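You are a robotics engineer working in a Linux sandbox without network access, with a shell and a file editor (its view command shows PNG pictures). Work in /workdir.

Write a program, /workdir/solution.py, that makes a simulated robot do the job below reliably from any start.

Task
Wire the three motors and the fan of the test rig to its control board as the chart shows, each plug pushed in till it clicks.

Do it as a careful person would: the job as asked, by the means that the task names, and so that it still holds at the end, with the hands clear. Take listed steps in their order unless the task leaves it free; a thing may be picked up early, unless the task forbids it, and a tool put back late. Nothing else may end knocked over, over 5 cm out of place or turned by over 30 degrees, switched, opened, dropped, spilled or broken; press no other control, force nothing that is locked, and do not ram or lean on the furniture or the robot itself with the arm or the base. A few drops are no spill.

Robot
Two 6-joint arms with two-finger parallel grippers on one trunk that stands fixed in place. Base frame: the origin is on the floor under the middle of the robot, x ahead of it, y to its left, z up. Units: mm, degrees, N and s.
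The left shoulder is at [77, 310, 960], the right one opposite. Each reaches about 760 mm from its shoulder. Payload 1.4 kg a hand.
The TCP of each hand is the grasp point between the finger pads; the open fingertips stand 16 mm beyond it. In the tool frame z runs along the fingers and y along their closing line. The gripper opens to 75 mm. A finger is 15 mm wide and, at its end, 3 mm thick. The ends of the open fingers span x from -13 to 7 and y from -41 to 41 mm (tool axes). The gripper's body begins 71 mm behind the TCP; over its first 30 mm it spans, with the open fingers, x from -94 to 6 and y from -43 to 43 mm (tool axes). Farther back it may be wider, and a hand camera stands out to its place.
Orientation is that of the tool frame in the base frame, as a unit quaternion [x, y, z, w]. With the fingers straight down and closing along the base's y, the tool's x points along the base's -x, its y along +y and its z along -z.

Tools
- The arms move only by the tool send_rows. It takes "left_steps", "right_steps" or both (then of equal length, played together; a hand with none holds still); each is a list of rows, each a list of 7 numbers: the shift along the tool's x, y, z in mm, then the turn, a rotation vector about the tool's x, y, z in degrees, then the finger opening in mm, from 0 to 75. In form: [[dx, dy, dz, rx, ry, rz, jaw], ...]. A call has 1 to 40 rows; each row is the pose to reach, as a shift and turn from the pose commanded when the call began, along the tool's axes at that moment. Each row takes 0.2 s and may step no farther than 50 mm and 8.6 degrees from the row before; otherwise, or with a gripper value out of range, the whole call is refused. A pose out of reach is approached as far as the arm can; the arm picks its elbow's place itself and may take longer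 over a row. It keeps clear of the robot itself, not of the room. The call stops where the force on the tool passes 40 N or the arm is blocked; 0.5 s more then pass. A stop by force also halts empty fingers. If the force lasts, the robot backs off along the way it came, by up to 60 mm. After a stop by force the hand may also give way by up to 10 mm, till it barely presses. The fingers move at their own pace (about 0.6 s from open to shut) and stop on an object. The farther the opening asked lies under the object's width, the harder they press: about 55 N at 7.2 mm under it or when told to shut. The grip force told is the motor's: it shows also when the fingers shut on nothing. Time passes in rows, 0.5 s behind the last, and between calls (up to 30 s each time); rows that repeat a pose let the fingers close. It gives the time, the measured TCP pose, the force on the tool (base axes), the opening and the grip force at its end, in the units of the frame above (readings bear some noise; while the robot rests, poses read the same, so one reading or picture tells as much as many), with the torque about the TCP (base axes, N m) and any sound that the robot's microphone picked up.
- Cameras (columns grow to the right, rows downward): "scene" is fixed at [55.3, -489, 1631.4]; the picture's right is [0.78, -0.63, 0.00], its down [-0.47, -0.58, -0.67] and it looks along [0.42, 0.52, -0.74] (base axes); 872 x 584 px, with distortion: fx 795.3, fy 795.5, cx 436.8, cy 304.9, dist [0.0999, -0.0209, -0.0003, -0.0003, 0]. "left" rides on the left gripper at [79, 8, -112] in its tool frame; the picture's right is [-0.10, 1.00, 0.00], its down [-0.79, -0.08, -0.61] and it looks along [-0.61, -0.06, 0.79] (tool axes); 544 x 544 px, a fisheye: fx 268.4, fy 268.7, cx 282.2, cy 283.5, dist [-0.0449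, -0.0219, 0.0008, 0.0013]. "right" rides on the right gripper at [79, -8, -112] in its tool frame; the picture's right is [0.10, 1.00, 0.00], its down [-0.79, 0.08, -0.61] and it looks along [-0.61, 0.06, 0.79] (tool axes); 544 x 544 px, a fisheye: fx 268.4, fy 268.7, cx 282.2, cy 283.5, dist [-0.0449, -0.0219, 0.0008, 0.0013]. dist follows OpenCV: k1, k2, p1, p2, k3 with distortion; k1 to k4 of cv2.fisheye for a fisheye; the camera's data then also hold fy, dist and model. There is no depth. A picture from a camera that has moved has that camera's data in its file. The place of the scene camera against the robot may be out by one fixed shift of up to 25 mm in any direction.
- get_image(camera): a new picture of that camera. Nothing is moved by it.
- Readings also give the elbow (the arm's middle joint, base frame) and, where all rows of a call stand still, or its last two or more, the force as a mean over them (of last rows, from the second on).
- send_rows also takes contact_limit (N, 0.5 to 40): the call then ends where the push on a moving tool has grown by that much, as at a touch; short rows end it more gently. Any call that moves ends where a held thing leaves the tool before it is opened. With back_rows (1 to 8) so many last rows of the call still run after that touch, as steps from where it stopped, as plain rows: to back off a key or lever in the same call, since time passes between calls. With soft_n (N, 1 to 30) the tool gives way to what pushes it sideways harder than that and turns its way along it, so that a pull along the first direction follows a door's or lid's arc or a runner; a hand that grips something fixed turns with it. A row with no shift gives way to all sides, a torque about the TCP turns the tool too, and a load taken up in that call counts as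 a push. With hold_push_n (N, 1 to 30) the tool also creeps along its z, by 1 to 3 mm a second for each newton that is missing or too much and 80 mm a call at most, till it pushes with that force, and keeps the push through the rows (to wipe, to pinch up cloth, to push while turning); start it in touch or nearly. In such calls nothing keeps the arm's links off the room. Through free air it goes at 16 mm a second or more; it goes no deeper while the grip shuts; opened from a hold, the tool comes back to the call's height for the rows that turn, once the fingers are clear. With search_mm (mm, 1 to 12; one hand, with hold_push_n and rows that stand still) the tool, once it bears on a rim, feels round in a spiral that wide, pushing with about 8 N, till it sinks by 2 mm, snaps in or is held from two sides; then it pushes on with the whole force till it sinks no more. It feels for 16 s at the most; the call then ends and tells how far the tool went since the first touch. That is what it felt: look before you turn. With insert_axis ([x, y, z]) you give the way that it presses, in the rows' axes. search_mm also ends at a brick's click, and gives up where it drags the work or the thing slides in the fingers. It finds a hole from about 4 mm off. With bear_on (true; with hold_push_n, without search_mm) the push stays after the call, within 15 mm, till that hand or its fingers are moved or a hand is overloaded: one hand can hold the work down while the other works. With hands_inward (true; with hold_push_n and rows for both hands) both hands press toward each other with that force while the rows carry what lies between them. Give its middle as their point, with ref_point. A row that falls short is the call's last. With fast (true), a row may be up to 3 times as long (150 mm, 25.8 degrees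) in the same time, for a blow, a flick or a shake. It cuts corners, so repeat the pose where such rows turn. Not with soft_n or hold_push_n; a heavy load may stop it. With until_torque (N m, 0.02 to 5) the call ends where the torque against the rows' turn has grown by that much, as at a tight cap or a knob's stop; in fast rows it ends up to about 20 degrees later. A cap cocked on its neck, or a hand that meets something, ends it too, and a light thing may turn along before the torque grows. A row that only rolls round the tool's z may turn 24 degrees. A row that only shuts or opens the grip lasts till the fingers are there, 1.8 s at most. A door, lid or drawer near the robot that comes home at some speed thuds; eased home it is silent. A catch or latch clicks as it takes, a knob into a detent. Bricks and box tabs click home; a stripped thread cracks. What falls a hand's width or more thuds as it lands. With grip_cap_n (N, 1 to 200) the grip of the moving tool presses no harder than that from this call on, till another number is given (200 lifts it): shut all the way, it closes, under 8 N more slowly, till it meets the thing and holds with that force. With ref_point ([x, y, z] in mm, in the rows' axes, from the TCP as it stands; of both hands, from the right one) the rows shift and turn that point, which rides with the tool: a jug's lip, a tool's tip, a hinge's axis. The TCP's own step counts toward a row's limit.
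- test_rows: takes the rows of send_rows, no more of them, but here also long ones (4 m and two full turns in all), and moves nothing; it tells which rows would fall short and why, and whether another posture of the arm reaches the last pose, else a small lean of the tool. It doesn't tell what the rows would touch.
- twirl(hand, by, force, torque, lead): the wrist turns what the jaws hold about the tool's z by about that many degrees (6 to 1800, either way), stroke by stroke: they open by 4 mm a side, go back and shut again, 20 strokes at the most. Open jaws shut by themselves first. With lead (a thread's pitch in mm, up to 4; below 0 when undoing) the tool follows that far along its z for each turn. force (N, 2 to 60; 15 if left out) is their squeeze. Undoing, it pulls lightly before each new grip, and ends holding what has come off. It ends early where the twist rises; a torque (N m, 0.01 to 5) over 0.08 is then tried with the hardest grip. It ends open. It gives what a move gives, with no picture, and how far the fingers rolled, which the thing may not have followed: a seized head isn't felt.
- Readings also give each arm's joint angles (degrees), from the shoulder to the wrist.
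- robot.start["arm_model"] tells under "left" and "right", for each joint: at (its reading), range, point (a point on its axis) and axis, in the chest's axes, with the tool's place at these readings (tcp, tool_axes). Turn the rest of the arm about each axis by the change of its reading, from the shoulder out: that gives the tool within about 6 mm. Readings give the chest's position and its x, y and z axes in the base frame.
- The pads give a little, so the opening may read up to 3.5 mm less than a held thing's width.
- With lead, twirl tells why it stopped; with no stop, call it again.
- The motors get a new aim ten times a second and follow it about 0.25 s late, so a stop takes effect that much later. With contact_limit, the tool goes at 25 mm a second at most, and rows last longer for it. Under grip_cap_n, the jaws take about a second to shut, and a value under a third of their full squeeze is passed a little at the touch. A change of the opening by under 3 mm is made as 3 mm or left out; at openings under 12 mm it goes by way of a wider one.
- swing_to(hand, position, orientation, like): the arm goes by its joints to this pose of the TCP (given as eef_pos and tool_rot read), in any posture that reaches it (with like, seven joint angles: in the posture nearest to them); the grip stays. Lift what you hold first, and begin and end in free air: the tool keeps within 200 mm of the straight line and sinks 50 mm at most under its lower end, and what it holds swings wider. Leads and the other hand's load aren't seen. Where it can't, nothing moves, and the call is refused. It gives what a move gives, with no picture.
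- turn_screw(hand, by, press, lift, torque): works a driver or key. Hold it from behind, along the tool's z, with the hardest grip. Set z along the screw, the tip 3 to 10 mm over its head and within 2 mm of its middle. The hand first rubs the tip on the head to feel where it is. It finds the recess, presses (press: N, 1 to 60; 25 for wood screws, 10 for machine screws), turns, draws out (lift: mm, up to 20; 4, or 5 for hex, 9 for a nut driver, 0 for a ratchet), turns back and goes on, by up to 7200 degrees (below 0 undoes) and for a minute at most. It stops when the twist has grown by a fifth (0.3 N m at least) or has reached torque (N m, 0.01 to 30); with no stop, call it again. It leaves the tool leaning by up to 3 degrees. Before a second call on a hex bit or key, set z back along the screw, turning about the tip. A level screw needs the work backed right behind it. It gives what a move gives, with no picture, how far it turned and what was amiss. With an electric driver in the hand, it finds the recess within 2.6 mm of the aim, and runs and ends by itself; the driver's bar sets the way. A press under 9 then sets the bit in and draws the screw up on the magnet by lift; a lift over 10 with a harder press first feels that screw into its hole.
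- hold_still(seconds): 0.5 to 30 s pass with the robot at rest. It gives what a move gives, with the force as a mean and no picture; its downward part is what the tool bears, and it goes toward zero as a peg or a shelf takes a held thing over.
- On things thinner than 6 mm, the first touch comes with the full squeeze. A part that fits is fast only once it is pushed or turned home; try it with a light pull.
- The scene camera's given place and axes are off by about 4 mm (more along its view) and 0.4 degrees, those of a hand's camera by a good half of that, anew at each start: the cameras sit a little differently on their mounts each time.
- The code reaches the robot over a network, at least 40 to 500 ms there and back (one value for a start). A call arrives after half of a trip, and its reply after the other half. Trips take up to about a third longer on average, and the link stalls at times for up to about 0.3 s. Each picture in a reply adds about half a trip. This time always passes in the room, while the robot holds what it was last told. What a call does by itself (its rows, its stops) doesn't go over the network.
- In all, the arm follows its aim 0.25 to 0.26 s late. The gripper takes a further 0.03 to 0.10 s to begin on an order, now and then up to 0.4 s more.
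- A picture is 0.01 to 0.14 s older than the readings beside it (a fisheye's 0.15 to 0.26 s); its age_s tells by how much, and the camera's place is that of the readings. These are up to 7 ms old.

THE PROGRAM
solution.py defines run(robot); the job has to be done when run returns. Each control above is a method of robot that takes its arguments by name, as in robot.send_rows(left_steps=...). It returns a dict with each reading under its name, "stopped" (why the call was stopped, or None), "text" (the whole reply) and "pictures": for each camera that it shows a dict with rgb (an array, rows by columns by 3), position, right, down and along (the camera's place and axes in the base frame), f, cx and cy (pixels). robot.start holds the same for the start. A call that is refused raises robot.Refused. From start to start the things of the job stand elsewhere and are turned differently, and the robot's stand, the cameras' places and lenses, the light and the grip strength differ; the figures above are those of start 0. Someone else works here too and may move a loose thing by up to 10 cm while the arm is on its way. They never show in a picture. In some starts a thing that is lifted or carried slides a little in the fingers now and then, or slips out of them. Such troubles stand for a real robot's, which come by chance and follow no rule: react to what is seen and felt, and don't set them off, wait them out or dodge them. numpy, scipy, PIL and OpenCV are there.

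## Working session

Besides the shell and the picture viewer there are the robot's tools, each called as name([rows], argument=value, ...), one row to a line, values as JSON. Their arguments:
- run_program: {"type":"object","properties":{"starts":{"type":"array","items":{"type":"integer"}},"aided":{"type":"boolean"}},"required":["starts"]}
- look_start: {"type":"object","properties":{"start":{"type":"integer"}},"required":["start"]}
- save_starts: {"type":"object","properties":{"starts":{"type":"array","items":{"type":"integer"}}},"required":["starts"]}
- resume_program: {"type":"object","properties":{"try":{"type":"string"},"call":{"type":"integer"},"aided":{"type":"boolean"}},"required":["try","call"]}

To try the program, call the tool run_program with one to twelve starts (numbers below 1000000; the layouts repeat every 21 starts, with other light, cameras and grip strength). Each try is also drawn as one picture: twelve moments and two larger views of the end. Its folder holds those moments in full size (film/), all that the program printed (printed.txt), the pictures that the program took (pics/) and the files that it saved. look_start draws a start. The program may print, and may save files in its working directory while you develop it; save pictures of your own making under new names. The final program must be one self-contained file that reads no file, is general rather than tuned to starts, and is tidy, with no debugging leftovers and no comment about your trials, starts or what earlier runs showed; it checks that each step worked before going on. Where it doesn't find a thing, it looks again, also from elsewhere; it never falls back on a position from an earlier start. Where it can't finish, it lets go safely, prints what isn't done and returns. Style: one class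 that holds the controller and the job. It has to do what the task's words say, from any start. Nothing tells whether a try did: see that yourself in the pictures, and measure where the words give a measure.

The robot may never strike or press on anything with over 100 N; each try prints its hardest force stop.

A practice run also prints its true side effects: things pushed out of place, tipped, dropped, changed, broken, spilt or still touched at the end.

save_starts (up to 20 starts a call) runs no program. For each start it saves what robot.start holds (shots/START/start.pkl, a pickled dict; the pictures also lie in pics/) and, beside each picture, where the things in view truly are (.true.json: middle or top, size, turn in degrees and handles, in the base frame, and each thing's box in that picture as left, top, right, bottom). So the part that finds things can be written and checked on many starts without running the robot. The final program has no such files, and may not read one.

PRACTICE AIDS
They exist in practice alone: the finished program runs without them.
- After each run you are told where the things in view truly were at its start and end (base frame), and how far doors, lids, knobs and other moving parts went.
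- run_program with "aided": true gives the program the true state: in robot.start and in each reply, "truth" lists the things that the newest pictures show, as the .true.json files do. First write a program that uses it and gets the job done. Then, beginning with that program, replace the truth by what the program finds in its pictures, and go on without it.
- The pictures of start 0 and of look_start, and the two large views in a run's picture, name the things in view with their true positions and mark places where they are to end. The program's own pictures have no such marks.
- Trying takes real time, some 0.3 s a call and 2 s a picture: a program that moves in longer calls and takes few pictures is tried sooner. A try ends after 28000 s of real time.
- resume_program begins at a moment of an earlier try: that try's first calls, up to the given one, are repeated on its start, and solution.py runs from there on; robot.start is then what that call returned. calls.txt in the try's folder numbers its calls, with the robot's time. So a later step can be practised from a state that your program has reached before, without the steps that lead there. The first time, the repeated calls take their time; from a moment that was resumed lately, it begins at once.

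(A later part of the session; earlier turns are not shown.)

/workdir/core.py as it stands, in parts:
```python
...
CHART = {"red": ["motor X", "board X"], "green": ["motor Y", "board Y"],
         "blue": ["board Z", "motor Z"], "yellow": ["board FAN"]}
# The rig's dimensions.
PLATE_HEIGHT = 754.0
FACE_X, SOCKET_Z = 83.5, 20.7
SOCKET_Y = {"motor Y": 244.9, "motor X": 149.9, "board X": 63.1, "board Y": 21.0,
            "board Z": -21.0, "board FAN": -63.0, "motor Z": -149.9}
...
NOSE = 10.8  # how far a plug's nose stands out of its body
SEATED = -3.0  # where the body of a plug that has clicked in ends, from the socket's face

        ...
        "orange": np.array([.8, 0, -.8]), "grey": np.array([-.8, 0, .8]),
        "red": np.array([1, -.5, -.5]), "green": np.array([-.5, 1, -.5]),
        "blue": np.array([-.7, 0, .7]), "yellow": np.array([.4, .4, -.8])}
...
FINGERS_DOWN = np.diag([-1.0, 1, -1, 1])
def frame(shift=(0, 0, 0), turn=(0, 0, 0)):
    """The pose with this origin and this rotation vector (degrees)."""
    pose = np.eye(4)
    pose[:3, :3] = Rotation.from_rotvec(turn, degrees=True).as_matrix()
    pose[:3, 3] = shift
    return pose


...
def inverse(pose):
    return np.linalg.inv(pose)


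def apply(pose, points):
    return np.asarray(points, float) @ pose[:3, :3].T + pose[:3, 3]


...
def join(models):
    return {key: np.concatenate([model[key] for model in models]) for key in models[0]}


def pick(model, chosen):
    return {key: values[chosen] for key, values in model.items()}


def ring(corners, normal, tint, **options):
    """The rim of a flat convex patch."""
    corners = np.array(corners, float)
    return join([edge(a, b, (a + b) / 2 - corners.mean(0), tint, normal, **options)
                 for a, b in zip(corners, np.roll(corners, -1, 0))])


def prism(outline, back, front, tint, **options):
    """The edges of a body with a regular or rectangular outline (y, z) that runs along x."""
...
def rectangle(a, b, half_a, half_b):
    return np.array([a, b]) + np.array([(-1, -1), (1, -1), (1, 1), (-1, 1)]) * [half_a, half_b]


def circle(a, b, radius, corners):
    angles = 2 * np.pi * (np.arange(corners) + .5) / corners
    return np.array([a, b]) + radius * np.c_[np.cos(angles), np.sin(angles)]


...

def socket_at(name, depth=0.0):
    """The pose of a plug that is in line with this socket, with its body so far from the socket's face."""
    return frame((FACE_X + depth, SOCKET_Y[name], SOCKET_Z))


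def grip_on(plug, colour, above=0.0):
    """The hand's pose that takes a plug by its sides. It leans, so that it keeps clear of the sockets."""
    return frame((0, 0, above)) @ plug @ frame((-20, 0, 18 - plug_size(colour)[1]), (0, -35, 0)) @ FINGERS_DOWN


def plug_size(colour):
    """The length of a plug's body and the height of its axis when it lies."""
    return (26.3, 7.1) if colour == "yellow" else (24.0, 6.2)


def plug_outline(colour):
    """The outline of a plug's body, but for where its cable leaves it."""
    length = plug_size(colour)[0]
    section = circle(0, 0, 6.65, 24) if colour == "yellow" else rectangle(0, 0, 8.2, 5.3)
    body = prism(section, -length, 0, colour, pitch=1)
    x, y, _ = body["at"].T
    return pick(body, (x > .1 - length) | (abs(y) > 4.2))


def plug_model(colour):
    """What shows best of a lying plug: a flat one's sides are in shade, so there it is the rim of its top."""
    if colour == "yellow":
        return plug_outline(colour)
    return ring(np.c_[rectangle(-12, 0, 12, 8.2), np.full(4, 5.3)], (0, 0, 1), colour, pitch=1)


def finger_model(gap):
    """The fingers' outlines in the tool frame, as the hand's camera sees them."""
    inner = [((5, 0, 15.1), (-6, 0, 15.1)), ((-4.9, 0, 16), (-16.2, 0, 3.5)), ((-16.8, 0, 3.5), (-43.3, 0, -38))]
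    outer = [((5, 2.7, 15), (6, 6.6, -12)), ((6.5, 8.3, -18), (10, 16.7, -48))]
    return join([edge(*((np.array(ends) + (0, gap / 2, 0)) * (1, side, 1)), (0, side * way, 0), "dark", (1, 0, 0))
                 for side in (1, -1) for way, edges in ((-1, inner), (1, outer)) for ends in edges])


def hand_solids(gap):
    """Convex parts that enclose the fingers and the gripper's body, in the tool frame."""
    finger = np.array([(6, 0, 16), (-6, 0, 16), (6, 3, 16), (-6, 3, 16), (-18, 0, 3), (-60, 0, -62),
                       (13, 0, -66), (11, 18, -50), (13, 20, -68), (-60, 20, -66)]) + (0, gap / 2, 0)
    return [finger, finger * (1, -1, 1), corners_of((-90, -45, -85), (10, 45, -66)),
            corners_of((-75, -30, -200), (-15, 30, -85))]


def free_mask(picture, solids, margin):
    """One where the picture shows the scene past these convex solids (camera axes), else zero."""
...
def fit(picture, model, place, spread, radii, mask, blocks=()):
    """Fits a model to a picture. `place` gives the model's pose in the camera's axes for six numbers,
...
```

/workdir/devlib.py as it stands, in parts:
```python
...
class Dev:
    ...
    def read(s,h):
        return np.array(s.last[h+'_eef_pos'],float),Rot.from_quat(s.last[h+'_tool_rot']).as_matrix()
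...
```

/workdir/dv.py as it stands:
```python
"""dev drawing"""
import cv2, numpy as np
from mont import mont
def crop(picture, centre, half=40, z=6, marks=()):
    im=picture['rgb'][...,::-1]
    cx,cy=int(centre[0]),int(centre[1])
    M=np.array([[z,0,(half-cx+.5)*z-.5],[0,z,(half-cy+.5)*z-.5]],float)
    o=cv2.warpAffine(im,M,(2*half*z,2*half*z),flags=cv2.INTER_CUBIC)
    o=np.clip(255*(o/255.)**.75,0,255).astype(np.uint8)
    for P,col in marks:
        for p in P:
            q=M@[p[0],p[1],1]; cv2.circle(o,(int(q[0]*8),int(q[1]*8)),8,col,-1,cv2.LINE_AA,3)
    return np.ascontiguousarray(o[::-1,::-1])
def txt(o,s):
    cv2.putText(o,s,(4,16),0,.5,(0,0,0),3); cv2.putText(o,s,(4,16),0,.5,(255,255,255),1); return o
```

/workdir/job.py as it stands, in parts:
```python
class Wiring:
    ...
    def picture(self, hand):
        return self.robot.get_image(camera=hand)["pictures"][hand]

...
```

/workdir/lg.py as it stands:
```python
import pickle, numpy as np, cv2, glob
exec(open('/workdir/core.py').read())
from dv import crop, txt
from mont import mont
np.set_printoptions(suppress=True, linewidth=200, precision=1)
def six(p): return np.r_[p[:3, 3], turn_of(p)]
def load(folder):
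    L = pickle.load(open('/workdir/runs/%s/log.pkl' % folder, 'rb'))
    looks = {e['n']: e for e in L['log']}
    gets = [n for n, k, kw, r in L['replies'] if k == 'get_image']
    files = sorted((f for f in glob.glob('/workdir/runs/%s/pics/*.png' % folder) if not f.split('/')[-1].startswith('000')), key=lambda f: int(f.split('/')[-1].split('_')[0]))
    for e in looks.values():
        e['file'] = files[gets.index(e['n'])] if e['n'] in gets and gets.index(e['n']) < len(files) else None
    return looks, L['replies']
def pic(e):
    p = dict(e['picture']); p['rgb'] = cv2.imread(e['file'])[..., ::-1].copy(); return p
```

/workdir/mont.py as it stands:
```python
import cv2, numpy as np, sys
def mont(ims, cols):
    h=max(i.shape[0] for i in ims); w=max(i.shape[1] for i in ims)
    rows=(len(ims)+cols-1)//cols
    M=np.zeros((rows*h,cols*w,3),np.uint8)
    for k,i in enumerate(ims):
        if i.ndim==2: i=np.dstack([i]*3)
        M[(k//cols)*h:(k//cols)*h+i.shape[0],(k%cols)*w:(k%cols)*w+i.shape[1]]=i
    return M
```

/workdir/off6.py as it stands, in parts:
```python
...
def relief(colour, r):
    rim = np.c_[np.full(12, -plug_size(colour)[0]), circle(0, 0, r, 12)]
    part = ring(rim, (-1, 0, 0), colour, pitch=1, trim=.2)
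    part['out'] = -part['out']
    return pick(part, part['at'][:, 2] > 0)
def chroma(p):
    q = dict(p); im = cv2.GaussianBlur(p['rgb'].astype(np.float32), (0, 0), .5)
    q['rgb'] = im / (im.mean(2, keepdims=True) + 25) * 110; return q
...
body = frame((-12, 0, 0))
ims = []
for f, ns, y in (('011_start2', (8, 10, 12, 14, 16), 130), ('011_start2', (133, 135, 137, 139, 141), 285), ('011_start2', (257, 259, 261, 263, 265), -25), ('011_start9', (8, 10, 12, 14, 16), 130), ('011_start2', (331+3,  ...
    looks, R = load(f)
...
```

View /workdir/view/a.png

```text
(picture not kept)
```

```bash
cd /workdir && cat > off7.py <<'EOF'
src=open('/workdir/off6.py').read(); exec(src[:src.index('ims = []')])
for f, groups in (('011_start2', ((18, 21, 23, 25, 27, 29, 31, 33, 37, 59), (143, 146, 148, 150, 152, 158, 184), (267, 270, 272, 276, 282, 306))), ('011_start9', ((18, 21, 23, 25, 27, 33), (86, 89, 91, 95, 101)))):
    looks, R = load(f)
    for ns in groups:
        held = looks[ns[1]]['held']
        for n in ns:
            e = looks[n]; p = pic(e); c = e['colour']; out = []
            for name, m, q in (('sil', plug_outline(c), p), ('silc', plug_outline(c), chroma(p)), ('s+rc', join([plug_outline(c), relief(c, 3.2)]), chroma(p))):
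                st, sh, cov = fit(q, m, lambda x: inverse(e['mount']) @ held @ body @ frame(x[:3], x[3:]) @ inverse(body), (1, 2, 2, 1, 3, 1), (6, 4, 3, 2, 2), free_mask(p, [], 2))
                out.append('%s %5.1f %4.1f %4.1f p%4.1f %.2f' % (name, st[0], st[1], st[2], st[4], sh))
            print(n, c[:3], ' | '.join(out))
        print()
EOF
python off7.py
```

```text
18 red sil  -0.6 -0.2 -0.0 p-1.7 0.72 | silc  -0.4  0.1 -0.2 p-0.9 0.76 | s+rc  -0.3  0.0 -0.2 p-1.1 0.74
21 red sil  -0.4 -0.2 -0.2 p-0.9 0.49 | silc  -0.1  0.1 -0.2 p 0.1 0.51 | s+rc  -0.0  0.1 -0.3 p-0.3 0.56
23 red sil  -0.4 -0.1 -0.4 p-0.2 0.48 | silc  -0.2  0.0 -0.7 p 1.6 0.61 | s+rc  -0.1  0.0 -0.7 p 0.9 0.60
25 red sil  -0.5 -0.2 -0.1 p-1.8 0.63 | silc  -0.2  0.0 -0.3 p-0.1 0.68 | s+rc  -0.1 -0.0 -0.4 p-0.4 0.68
27 red sil  -0.5 -0.2 -0.1 p-2.1 0.75 | silc  -0.2 -0.0 -0.3 p-0.6 0.68 | s+rc  -0.1 -0.0 -0.4 p-0.9 0.69
29 red sil  -0.4 -0.2  0.0 p-1.9 0.74 | silc  -0.1 -0.2 -0.3 p-0.5 0.65 | s+rc  -0.1 -0.2 -0.4 p-0.8 0.68
31 red sil  -0.5 -0.2 -0.0 p-2.4 0.74 | silc  -0.1 -0.1 -0.3 p-0.7 0.77 | s+rc  -0.0 -0.1 -0.4 p-1.0 0.77
33 red sil  -0.4 -0.2 -0.0 p-1.8 0.78 | silc  -0.0 -0.1 -0.3 p-0.8 0.78 | s+rc   0.0 -0.1 -0.4 p-1.2 0.78
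37 red sil  -0.4 -0.3 -0.2 p-2.4 0.71 | silc  -0.1 -0.1 -0.3 p-1.0 0.78 | s+rc  -0.0 -0.1 -0.4 p-1.3 0.81
59 red sil  -0.2 -0.1  0.1 p-1.1 0.55 | silc   0.2 -0.2  1.1 p 0.6 0.80 | s+rc  -0.1 -0.2  0.4 p-4.0 0.78

143 gre sil  -0.2 -0.3 -0.1 p-0.7 0.80 | silc  -0.1 -0.1 -0.4 p-0.3 0.87 | s+rc  -0.1 -0.1 -0.5 p-1.0 0.88
146 gre sil  -0.3 -0.1 -0.2 p-1.7 0.89 | silc  -0.2 -0.1 -0.3 p-0.7 0.90 | s+rc  -0.1 -0.2 -0.3 p-1.1 0.90
148 gre sil  -0.3 -0.3 -0.2 p-2.3 0.73 | silc  -0.3 -0.1 -0.1 p-1.6 0.89 | s+rc  -0.3 -0.1 -0.2 p-1.9 0.88
150 gre sil  -0.3 -0.0 -0.2 p-1.7 0.92 | silc  -0.2 -0.0 -0.1 p-1.5 0.92 | s+rc  -0.2 -0.1 -0.2 p-1.9 0.91
152 gre sil  -0.3 -0.3 -0.2 p-2.1 0.73 | silc  -0.3 -0.1 -0.1 p-2.0 0.92 | s+rc  -0.2 -0.1 -0.2 p-2.2 0.93
158 gre sil  -0.3 -0.4 -0.3 p-1.9 0.59 | silc  -0.4 -0.2  0.5 p-4.2 0.85 | s+rc  -0.4 -0.2  0.3 p-4.7 0.88
184 gre sil  -0.3 -0.5 -0.3 p-2.7 0.60 | silc  -0.4 -0.2  0.1 p-3.9 0.73 | s+rc  -0.5 -0.2  0.1 p-3.8 0.77

267 blu sil  -0.3 -0.1  0.1 p-1.1 0.89 | silc  -0.3 -0.0  0.1 p 0.1 0.88 | s+rc  -0.2 -0.1  0.0 p-0.2 0.88
270 blu sil  -0.2  0.3 -0.0 p-0.8 0.68 | silc  -0.3  0.4 -0.0 p-0.9 0.72 | s+rc  -0.3  0.1 -0.0 p-0.9 0.71
272 blu sil  -0.3 -0.0  0.1 p-1.2 0.87 | silc  -0.1 -0.1  0.2 p-0.6 0.85 | s+rc  -0.0 -0.1  0.1 p-0.9 0.85
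276 blu sil  -0.3 -0.0  0.0 p-1.0 0.90 | silc  -0.3 -0.1  0.1 p-0.4 0.84 | s+rc  -0.3 -0.1  0.1 p-0.7 0.84
282 blu sil  -0.3 -0.2  0.1 p-1.3 0.80 | silc  -0.3 -0.2  0.2 p-1.0 0.73 | s+rc  -0.3 -0.2  0.1 p-1.1 0.76
306 blu sil  -0.3  0.1 -0.3 p-0.5 0.59 | silc  -0.5 -0.0 -0.6 p-0.1 0.65 | s+rc  -0.6 -0.0 -0.4 p 0.5 0.69

18 red sil  -0.4  0.2 -0.0 p-1.2 0.75 | silc  -0.3  0.0 -0.2 p-0.4 0.74 | s+rc  -0.3  0.0 -0.3 p-0.8 0.73
21 red sil  -0.3  0.1 -0.3 p-0.7 0.44 | silc  -0.2 -0.1 -0.3 p-0.5 0.46 | s+rc  -0.0 -0.0 -0.5 p-1.1 0.54
23 red sil  -0.3  0.2 -0.5 p-0.4 0.54 | silc  -0.2  0.1 -0.4 p-0.2 0.66 | s+rc  -0.2  0.1 -0.4 p-0.8 0.68
25 red sil  -0.5  0.2 -0.1 p-2.1 0.76 | silc  -0.3  0.3 -0.1 p-1.4 0.82 | s+rc  -0.2  0.3 -0.1 p-1.9 0.82
27 red sil  -0.4  0.2 -0.2 p-2.7 0.74 | silc  -0.3  0.2  0.1 p-2.4 0.74 | s+rc  -0.2  0.2  0.1 p-2.8 0.75
33 red sil  -0.3  0.2 -0.2 p-1.8 0.76 | silc  -0.1  0.4 -0.4 p-0.9 0.82 | s+rc  -0.1  0.4 -0.4 p-1.2 0.84

86 red sil  -0.3  0.1  0.2 p-1.3 0.89 | silc  -0.2  0.1 -0.0 p-0.7 0.88 | s+rc  -0.2  0.1 -0.1 p-0.9 0.89
89 red sil  -0.6  0.1  0.2 p-3.3 0.91 | silc  -0.6 -0.2  0.0 p-2.8 0.76 | s+rc  -0.6 -0.1  0.1 p-2.7 0.79
91 red sil  -0.2  0.1  0.5 p-1.4 0.78 | silc  -0.1  0.1  0.1 p-1.7 0.90 | s+rc  -0.1  0.1  0.1 p-1.8 0.91
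95 red sil  -0.4  0.2  0.3 p-2.9 0.77 | silc  -0.3  0.1  0.1 p-2.0 0.79 | s+rc  -0.3  0.1  0.1 p-1.8 0.82
101 red sil  -0.5  0.2  0.2 p-3.0 0.73 | silc  -0.3  0.2  0.1 p-2.0 0.77 | s+rc  -0.4  0.2  0.1 p-1.9 0.79
```

```bash
cd /workdir && cp job.py job_v1.py && cp core.py core_v1.py && python - <<'EOF'
s=open('core.py').read()
a=s.index('def socket_at'); b=s.index('def finger_model')
s=s[:a]+'''def socket_at(name, depth=0.0):
    """The pose of a plug that is in line with this socket, with its body so far from the socket's face."""
    return frame((FACE_X + depth, SOCKET_Y[name], SOCKET_Z + (0 if name == "board FAN" else KEY_RISE)))


def plug_size(colour):
    """The length of a plug's body, its width and the height of its axis when it lies."""
    return (26.3, 12.3, 7.1) if colour == "yellow" else (24.0, 16.0, 6.2)


def lying_at(colour, x, y, yaw=0.0):
    """The pose of a plug that lies at this place, on the plate or beside it."""
    ground = 0 if abs(x) < PLATE[0] and abs(y) < PLATE[1] else -PLATE[2]
    return frame((x, y, ground + plug_size(colour)[2]), (0, 0, yaw))


def grip_for(colour):
    """The hand's pose in a plug's frame that takes it by its sides. It leans, to keep clear of the sockets."""
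    return frame((-20, 0, 18 - plug_size(colour)[2]), (0, -35, 0)) @ FINGERS_DOWN


def plug_model(colour):
    """The outline of a plug's body, and the upper rim of the dark sleeve in which its cable leaves it."""
    length = plug_size(colour)[0]
    section, radius = (circle(0, 0, 6.65, 24), 3.7) if colour == "yellow" else (rectangle(0, 0, 8.2, 5.3), 3.2)
    body = prism(section, -length, 0, colour, pitch=1)
    sleeve = ring(np.c_[np.full(12, -length), circle(0, 0, radius, 12)], (-1, 0, 0), colour, pitch=1, trim=.2)
    x, y, _ = body["at"].T
    return join([pick(body, (x > .1 - length) | (abs(y) > 4.2)),
                 pick(dict(sleeve, out=-sleeve["out"]), sleeve["at"][:, 2] > 0)])


def without_shade(picture):
    """The picture with its brightness evened out, so that only the colours tell things apart."""
    image = cv2.GaussianBlur(picture["rgb"].astype(np.float32), (0, 0), .5)
    return dict(picture, rgb=110 * image / (image.mean(2, keepdims=True) + 25))


'''+s[b:]
s=s.replace('''PLATE_HEIGHT = 754.0
''','''PLATE_HEIGHT = 754.0
PLATE = (143, 329, 4)  # half its depth, half its width, its thickness
''')
s=s.replace('''SEATED = -3.0 ''','''KEY_RISE = 1.2  # how far a flat plug's body lies above the middle of its socket
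SEATED = -3.0 ''')
s=s.replace('"red": np.array([1, -.5, -.5])','"red": np.array([.6, -1, .4])')
open('core.py','w').write(s)
EOF
cat > off7.py <<'EOF'
exec(open('/workdir/lg.py').read())
body = frame((-12, 0, 0))
def mask_of(e, p):
    return free_mask(p, [apply(inverse(e['mount']), s) for s in hand_solids(e['gap'])], 2)
def match(q, c, seen, g, spread, radii, mask):
    st, sh, _ = fit(q, plug_model(c), lambda x: seen @ g @ body @ frame(x[:3], x[3:]) @ inverse(body), spread, radii, mask)
    return g @ body @ frame(st[:3], st[3:]) @ inverse(body), sh
for f, groups in (('011_start2', ((18, 21, 23, 25, 27, 33, 59),)), ('011_start9', ((18, 21, 23, 25, 27, 33), (86, 89, 91, 101)))):
    looks, R = load(f)
    for ns in groups:
        held = looks[ns[1]]['held']
        for n in ns:
            e = looks[n]; p = pic(e); c = e['colour']; out = []
            for sp in (3, .3):
                P, sh = match(without_shade(p), c, inverse(e['mount']), held, (.5, 1, 2, .5, sp, .5), (6, 4, 3, 2, 2), free_mask(p, [], 2))
                out.append('%s %.2f' % (six(inverse(held) @ P), sh))
            print(n, c[:3], ' | '.join(out))
looks, R = load('011_start2')
for n in (6, 69, 71, 131, 196, 255, 257, 318, 336):
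    if n not in looks: print('no', n); continue
    e = looks[n]; p = pic(e); q = without_shade(p); out = []
    for c, names in CHART.items():
        for s in names:
            P, sh = max((match(q, c, e['seen'], socket_at(s, d), (3, .5, .3, .5, 1, 1), (4, 3, 2, 2), mask_of(e, p)) for d in (-3, -7, -11)), key=lambda a: a[1])
            out.append('%s %5.1f %.2f' % (s[0] + s[-1], P[0, 3] - FACE_X, sh))
    print(n, inverse(e['seen'])[:3, 3], ' | '.join(out))
EOF
python off7.py
```

```text
18 red [-0.1 -0.1 -0.1 -0.  -1.2  0. ] 0.71 | [-0.2 -0.1 -0.3 -0.  -0.1  0. ] 0.67
21 red [ 0.  -0.2 -0.4  0.  -0.1  0. ] 0.56 | [ 0.  -0.2 -0.4  0.  -0.   0. ] 0.55
23 red [-0.  -0.  -0.8 -0.   0.7  0.1] 0.66 | [-0.  -0.  -0.5 -0.   0.   0.1] 0.62
25 red [-0.  -0.  -0.4 -0.  -0.3  0.1] 0.70 | [-0.  -0.  -0.5 -0.  -0.   0.1] 0.71
27 red [-0.   0.  -0.3 -0.  -0.6  0.1] 0.74 | [-0.1  0.  -0.4 -0.  -0.   0.1] 0.72
33 red [-0.1 -0.2  0.  -0.  -1.3  0. ] 0.76 | [-0.1 -0.1 -0.2 -0.  -0.1  0. ] 0.72
59 red [-0.  -0.2  1.6 -0.  -0.7  0.1] 0.72 | [-0.  -0.2  1.6 -0.  -0.   0.1] 0.70
18 red [-0.1  0.1 -0.1 -0.  -0.8 -0.1] 0.79 | [-0.1  0.1 -0.2 -0.  -0.  -0.1] 0.76
21 red [-0.  -0.  -0.4  0.  -0.8 -0.1] 0.53 | [-0.  -0.  -0.8  0.  -0.  -0. ] 0.54
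23 red [-0.   0.1 -0.3 -0.  -0.8 -0. ] 0.79 | [-0.1  0.1 -0.5 -0.  -0.   0. ] 0.81
25 red [-0.1  0.2  0.2 -0.1 -1.9  0. ] 0.82 | [-0.1  0.2 -0.4 -0.1 -0.   0. ] 0.84
27 red [-0.1  0.2  0.4 -0.1 -2.4  0.1] 0.79 | [-0.1  0.2 -0.3 -0.1 -0.   0.1] 0.70
33 red [-0.   0.3 -0.  -0.1 -1.7  0. ] 0.80 | [-0.1  0.3 -0.3 -0.  -0.1  0. ] 0.74
86 red [-0.   0.1  0.  -0.  -0.8  0.1] 0.87 | [-0.1  0.1 -0.1 -0.  -0.   0.1] 0.89
89 red [-0.2 -0.   0.4  0.  -2.5 -0. ] 0.74 | [-0.1  0.   0.3  0.  -0.  -0. ] 0.65
91 red [-0.   0.1  0.4 -0.  -1.8  0.1] 0.82 | [-0.1  0.1  0.2 -0.  -0.1  0. ] 0.83
101 red [-0.1  0.2  0.3 -0.  -1.7 -0.1] 0.76 | [-0.1  0.2  0.1 -0.  -0.1 -0.1] 0.73
6 [-123.9  112.4  217.3] mX -11.1 0.19 | bX  -3.0 0.00 | mY  -4.2 0.20 | bY  -3.0 0.00 | bZ  -3.0 0.00 | mZ  -2.1 0.23 | bN  -3.0 0.00
69 [-121.5   75.6  216.6] mX  -1.6 0.58 | bX  -3.0 0.00 | mY  -3.6 0.17 | bY  -3.0 0.00 | bZ  -3.0 0.00 | mZ  -2.2 0.25 | bN  -3.0 0.00
71 [-117.3   74.7  134.4] mX  -1.1 0.72 | bX  -3.0 0.00 | mY  -4.1 0.19 | bY  -3.0 0.00 | bZ  -3.0 0.00 | mZ  -2.5 0.26 | bN  -3.0 0.00
131 [-118.2  138.5  214.4] mX  -2.6 0.78 | bX   0.3 0.68 | mY  -3.8 0.18 | bY  -3.0 0.00 | bZ  -3.0 0.00 | mZ  -2.0 0.22 | bN  -3.0 0.00
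196 [-122.2   30.3  211.4] mX  -1.3 0.65 | bX  -3.7 0.60 | mY  -6.0 0.87 | bY  -3.0 0.00 | bZ  -3.0 0.00 | mZ  -2.7 0.26 | bN  -3.0 0.00
255 [-122.3  -76.4  211. ] mX  -1.7 0.69 | bX   0.0 0.51 | mY  -7.0 0.86 | bY   0.3 0.46 | bZ -11.3 0.04 | mZ  -3.2 0.28 | bN  -3.0 0.00
257 [-124.4  -16.3  129.5] mX  -2.7 0.69 | bX  -4.7 0.65 | mY  -6.0 0.67 | bY  -4.9 0.58 | bZ  -3.0 0.00 | mZ  -3.2 0.29 | bN  -3.0 0.00
318 [-121.5 -167.7  265.1] mX  -1.8 0.82 | bX  -0.2 0.57 | mY  -6.9 0.97 | bY  -4.9 0.45 | bZ  -5.0 0.51 | mZ  -2.2 0.38 | bN  -3.0 0.00
no 336
```

```bash
cd /workdir && python - <<'EOF'
s=open('off7.py').read()
a=s.index("for f, groups"); b=s.index("looks, R = load('011_start2')\nfor n in (6")
s=s[:a]+s[b:]
s=s.replace("fit(q, plug_model(c),","fit(q, pick(plug_model(c), plug_model(c)['at'][:, 0] < -12),")
s=s.replace("(6, 69, 71, 131, 196, 255, 257, 318, 336)","(6, 69, 71, 73, 131, 196, 198, 255, 257, 259, 318, 320, 334, 338)")
exec(s)
EOF
```

```text
6 [-123.9  112.4  217.3] mX  -3.0 0.00 | bX  -3.0 0.00 | mY  -3.0 0.00 | bY  -3.0 0.00 | bZ  -3.0 0.00 | mZ  -3.0 0.00 | bN  -3.0 0.00
69 [-121.5   75.6  216.6] mX  -4.5 0.51 | bX  -3.0 0.00 | mY  -3.0 0.00 | bY  -3.0 0.00 | bZ  -3.0 0.00 | mZ  -3.0 0.00 | bN  -3.0 0.00
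71 [-117.3   74.7  134.4] mX  -4.2 0.64 | bX  -3.0 0.00 | mY  -3.0 0.00 | bY  -3.0 0.00 | bZ  -3.0 0.00 | mZ  -3.0 0.00 | bN  -3.0 0.00
73 [-115.6   74.1   98.3] mX  -2.0 0.53 | bX  -3.0 0.00 | mY  -3.0 0.00 | bY  -3.0 0.00 | bZ  -3.0 0.00 | mZ  -2.4 0.18 | bN  -3.0 0.02
131 [-118.2  138.5  214.4] mX  -5.1 0.66 | bX  -5.7 0.45 | mY  -3.0 0.00 | bY  -3.0 0.00 | bZ  -3.0 0.00 | mZ  -3.0 0.00 | bN  -3.0 0.00
196 [-122.2   30.3  211.4] mX  -3.2 0.63 | bX  -3.2 0.69 | mY  -4.3 0.75 | bY  -3.0 0.00 | bZ  -3.0 0.00 | mZ  -3.0 0.00 | bN  -3.0 0.00
198 [-106.3  167.9  131.8] mX  -4.1 0.77 | bX  -5.0 0.56 | mY  -6.8 0.70 | bY  -3.0 0.00 | bZ  -3.0 0.00 | mZ  -7.0 0.07 | bN  -3.0 0.00
255 [-122.3  -76.4  211. ] mX  -2.7 0.60 | bX  -5.2 0.41 | mY  -4.1 0.86 | bY  -5.5 0.42 | bZ  -3.0 0.00 | mZ  -2.9 0.00 | bN  -3.0 0.00
257 [-124.4  -16.3  129.5] mX  -2.9 0.55 | bX  -3.5 0.69 | mY  -3.8 0.51 | bY  -5.3 0.64 | bZ  -3.0 0.00 | mZ  -3.0 0.00 | bN  -3.0 0.00
259 [-124.1  -16.8   99.8] mX  -4.0 0.61 | bX  -2.3 0.51 | mY  -7.4 0.48 | bY  -7.6 0.70 | bZ  -3.0 0.00 | mZ  -3.0 0.00 | bN  -3.0 0.00
318 [-121.5 -167.7  265.1] mX  -1.9 0.83 | bX  -2.6 0.47 | mY  -3.0 0.00 | bY  -2.1 0.50 | bZ  -5.1 0.58 | mZ  -3.1 0.21 | bN  -3.0 0.00
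320 [-102.3  -93.3  208.9] mX  -3.0 0.00 | bX  -3.2 0.37 | mY  -3.0 0.00 | bY  -3.0 0.62 | bZ  -3.9 0.50 | mZ  -7.2 0.10 | bN  -3.0 0.00
no 334
338 [-103.  -172.   170.9] mX  -3.0 0.00 | bX  -1.4 0.66 | mY  -3.0 0.00 | bY  -3.6 0.56 | bZ  -3.1 0.38 | mZ -11.0 0.15 | bN  -3.0 0.00
```

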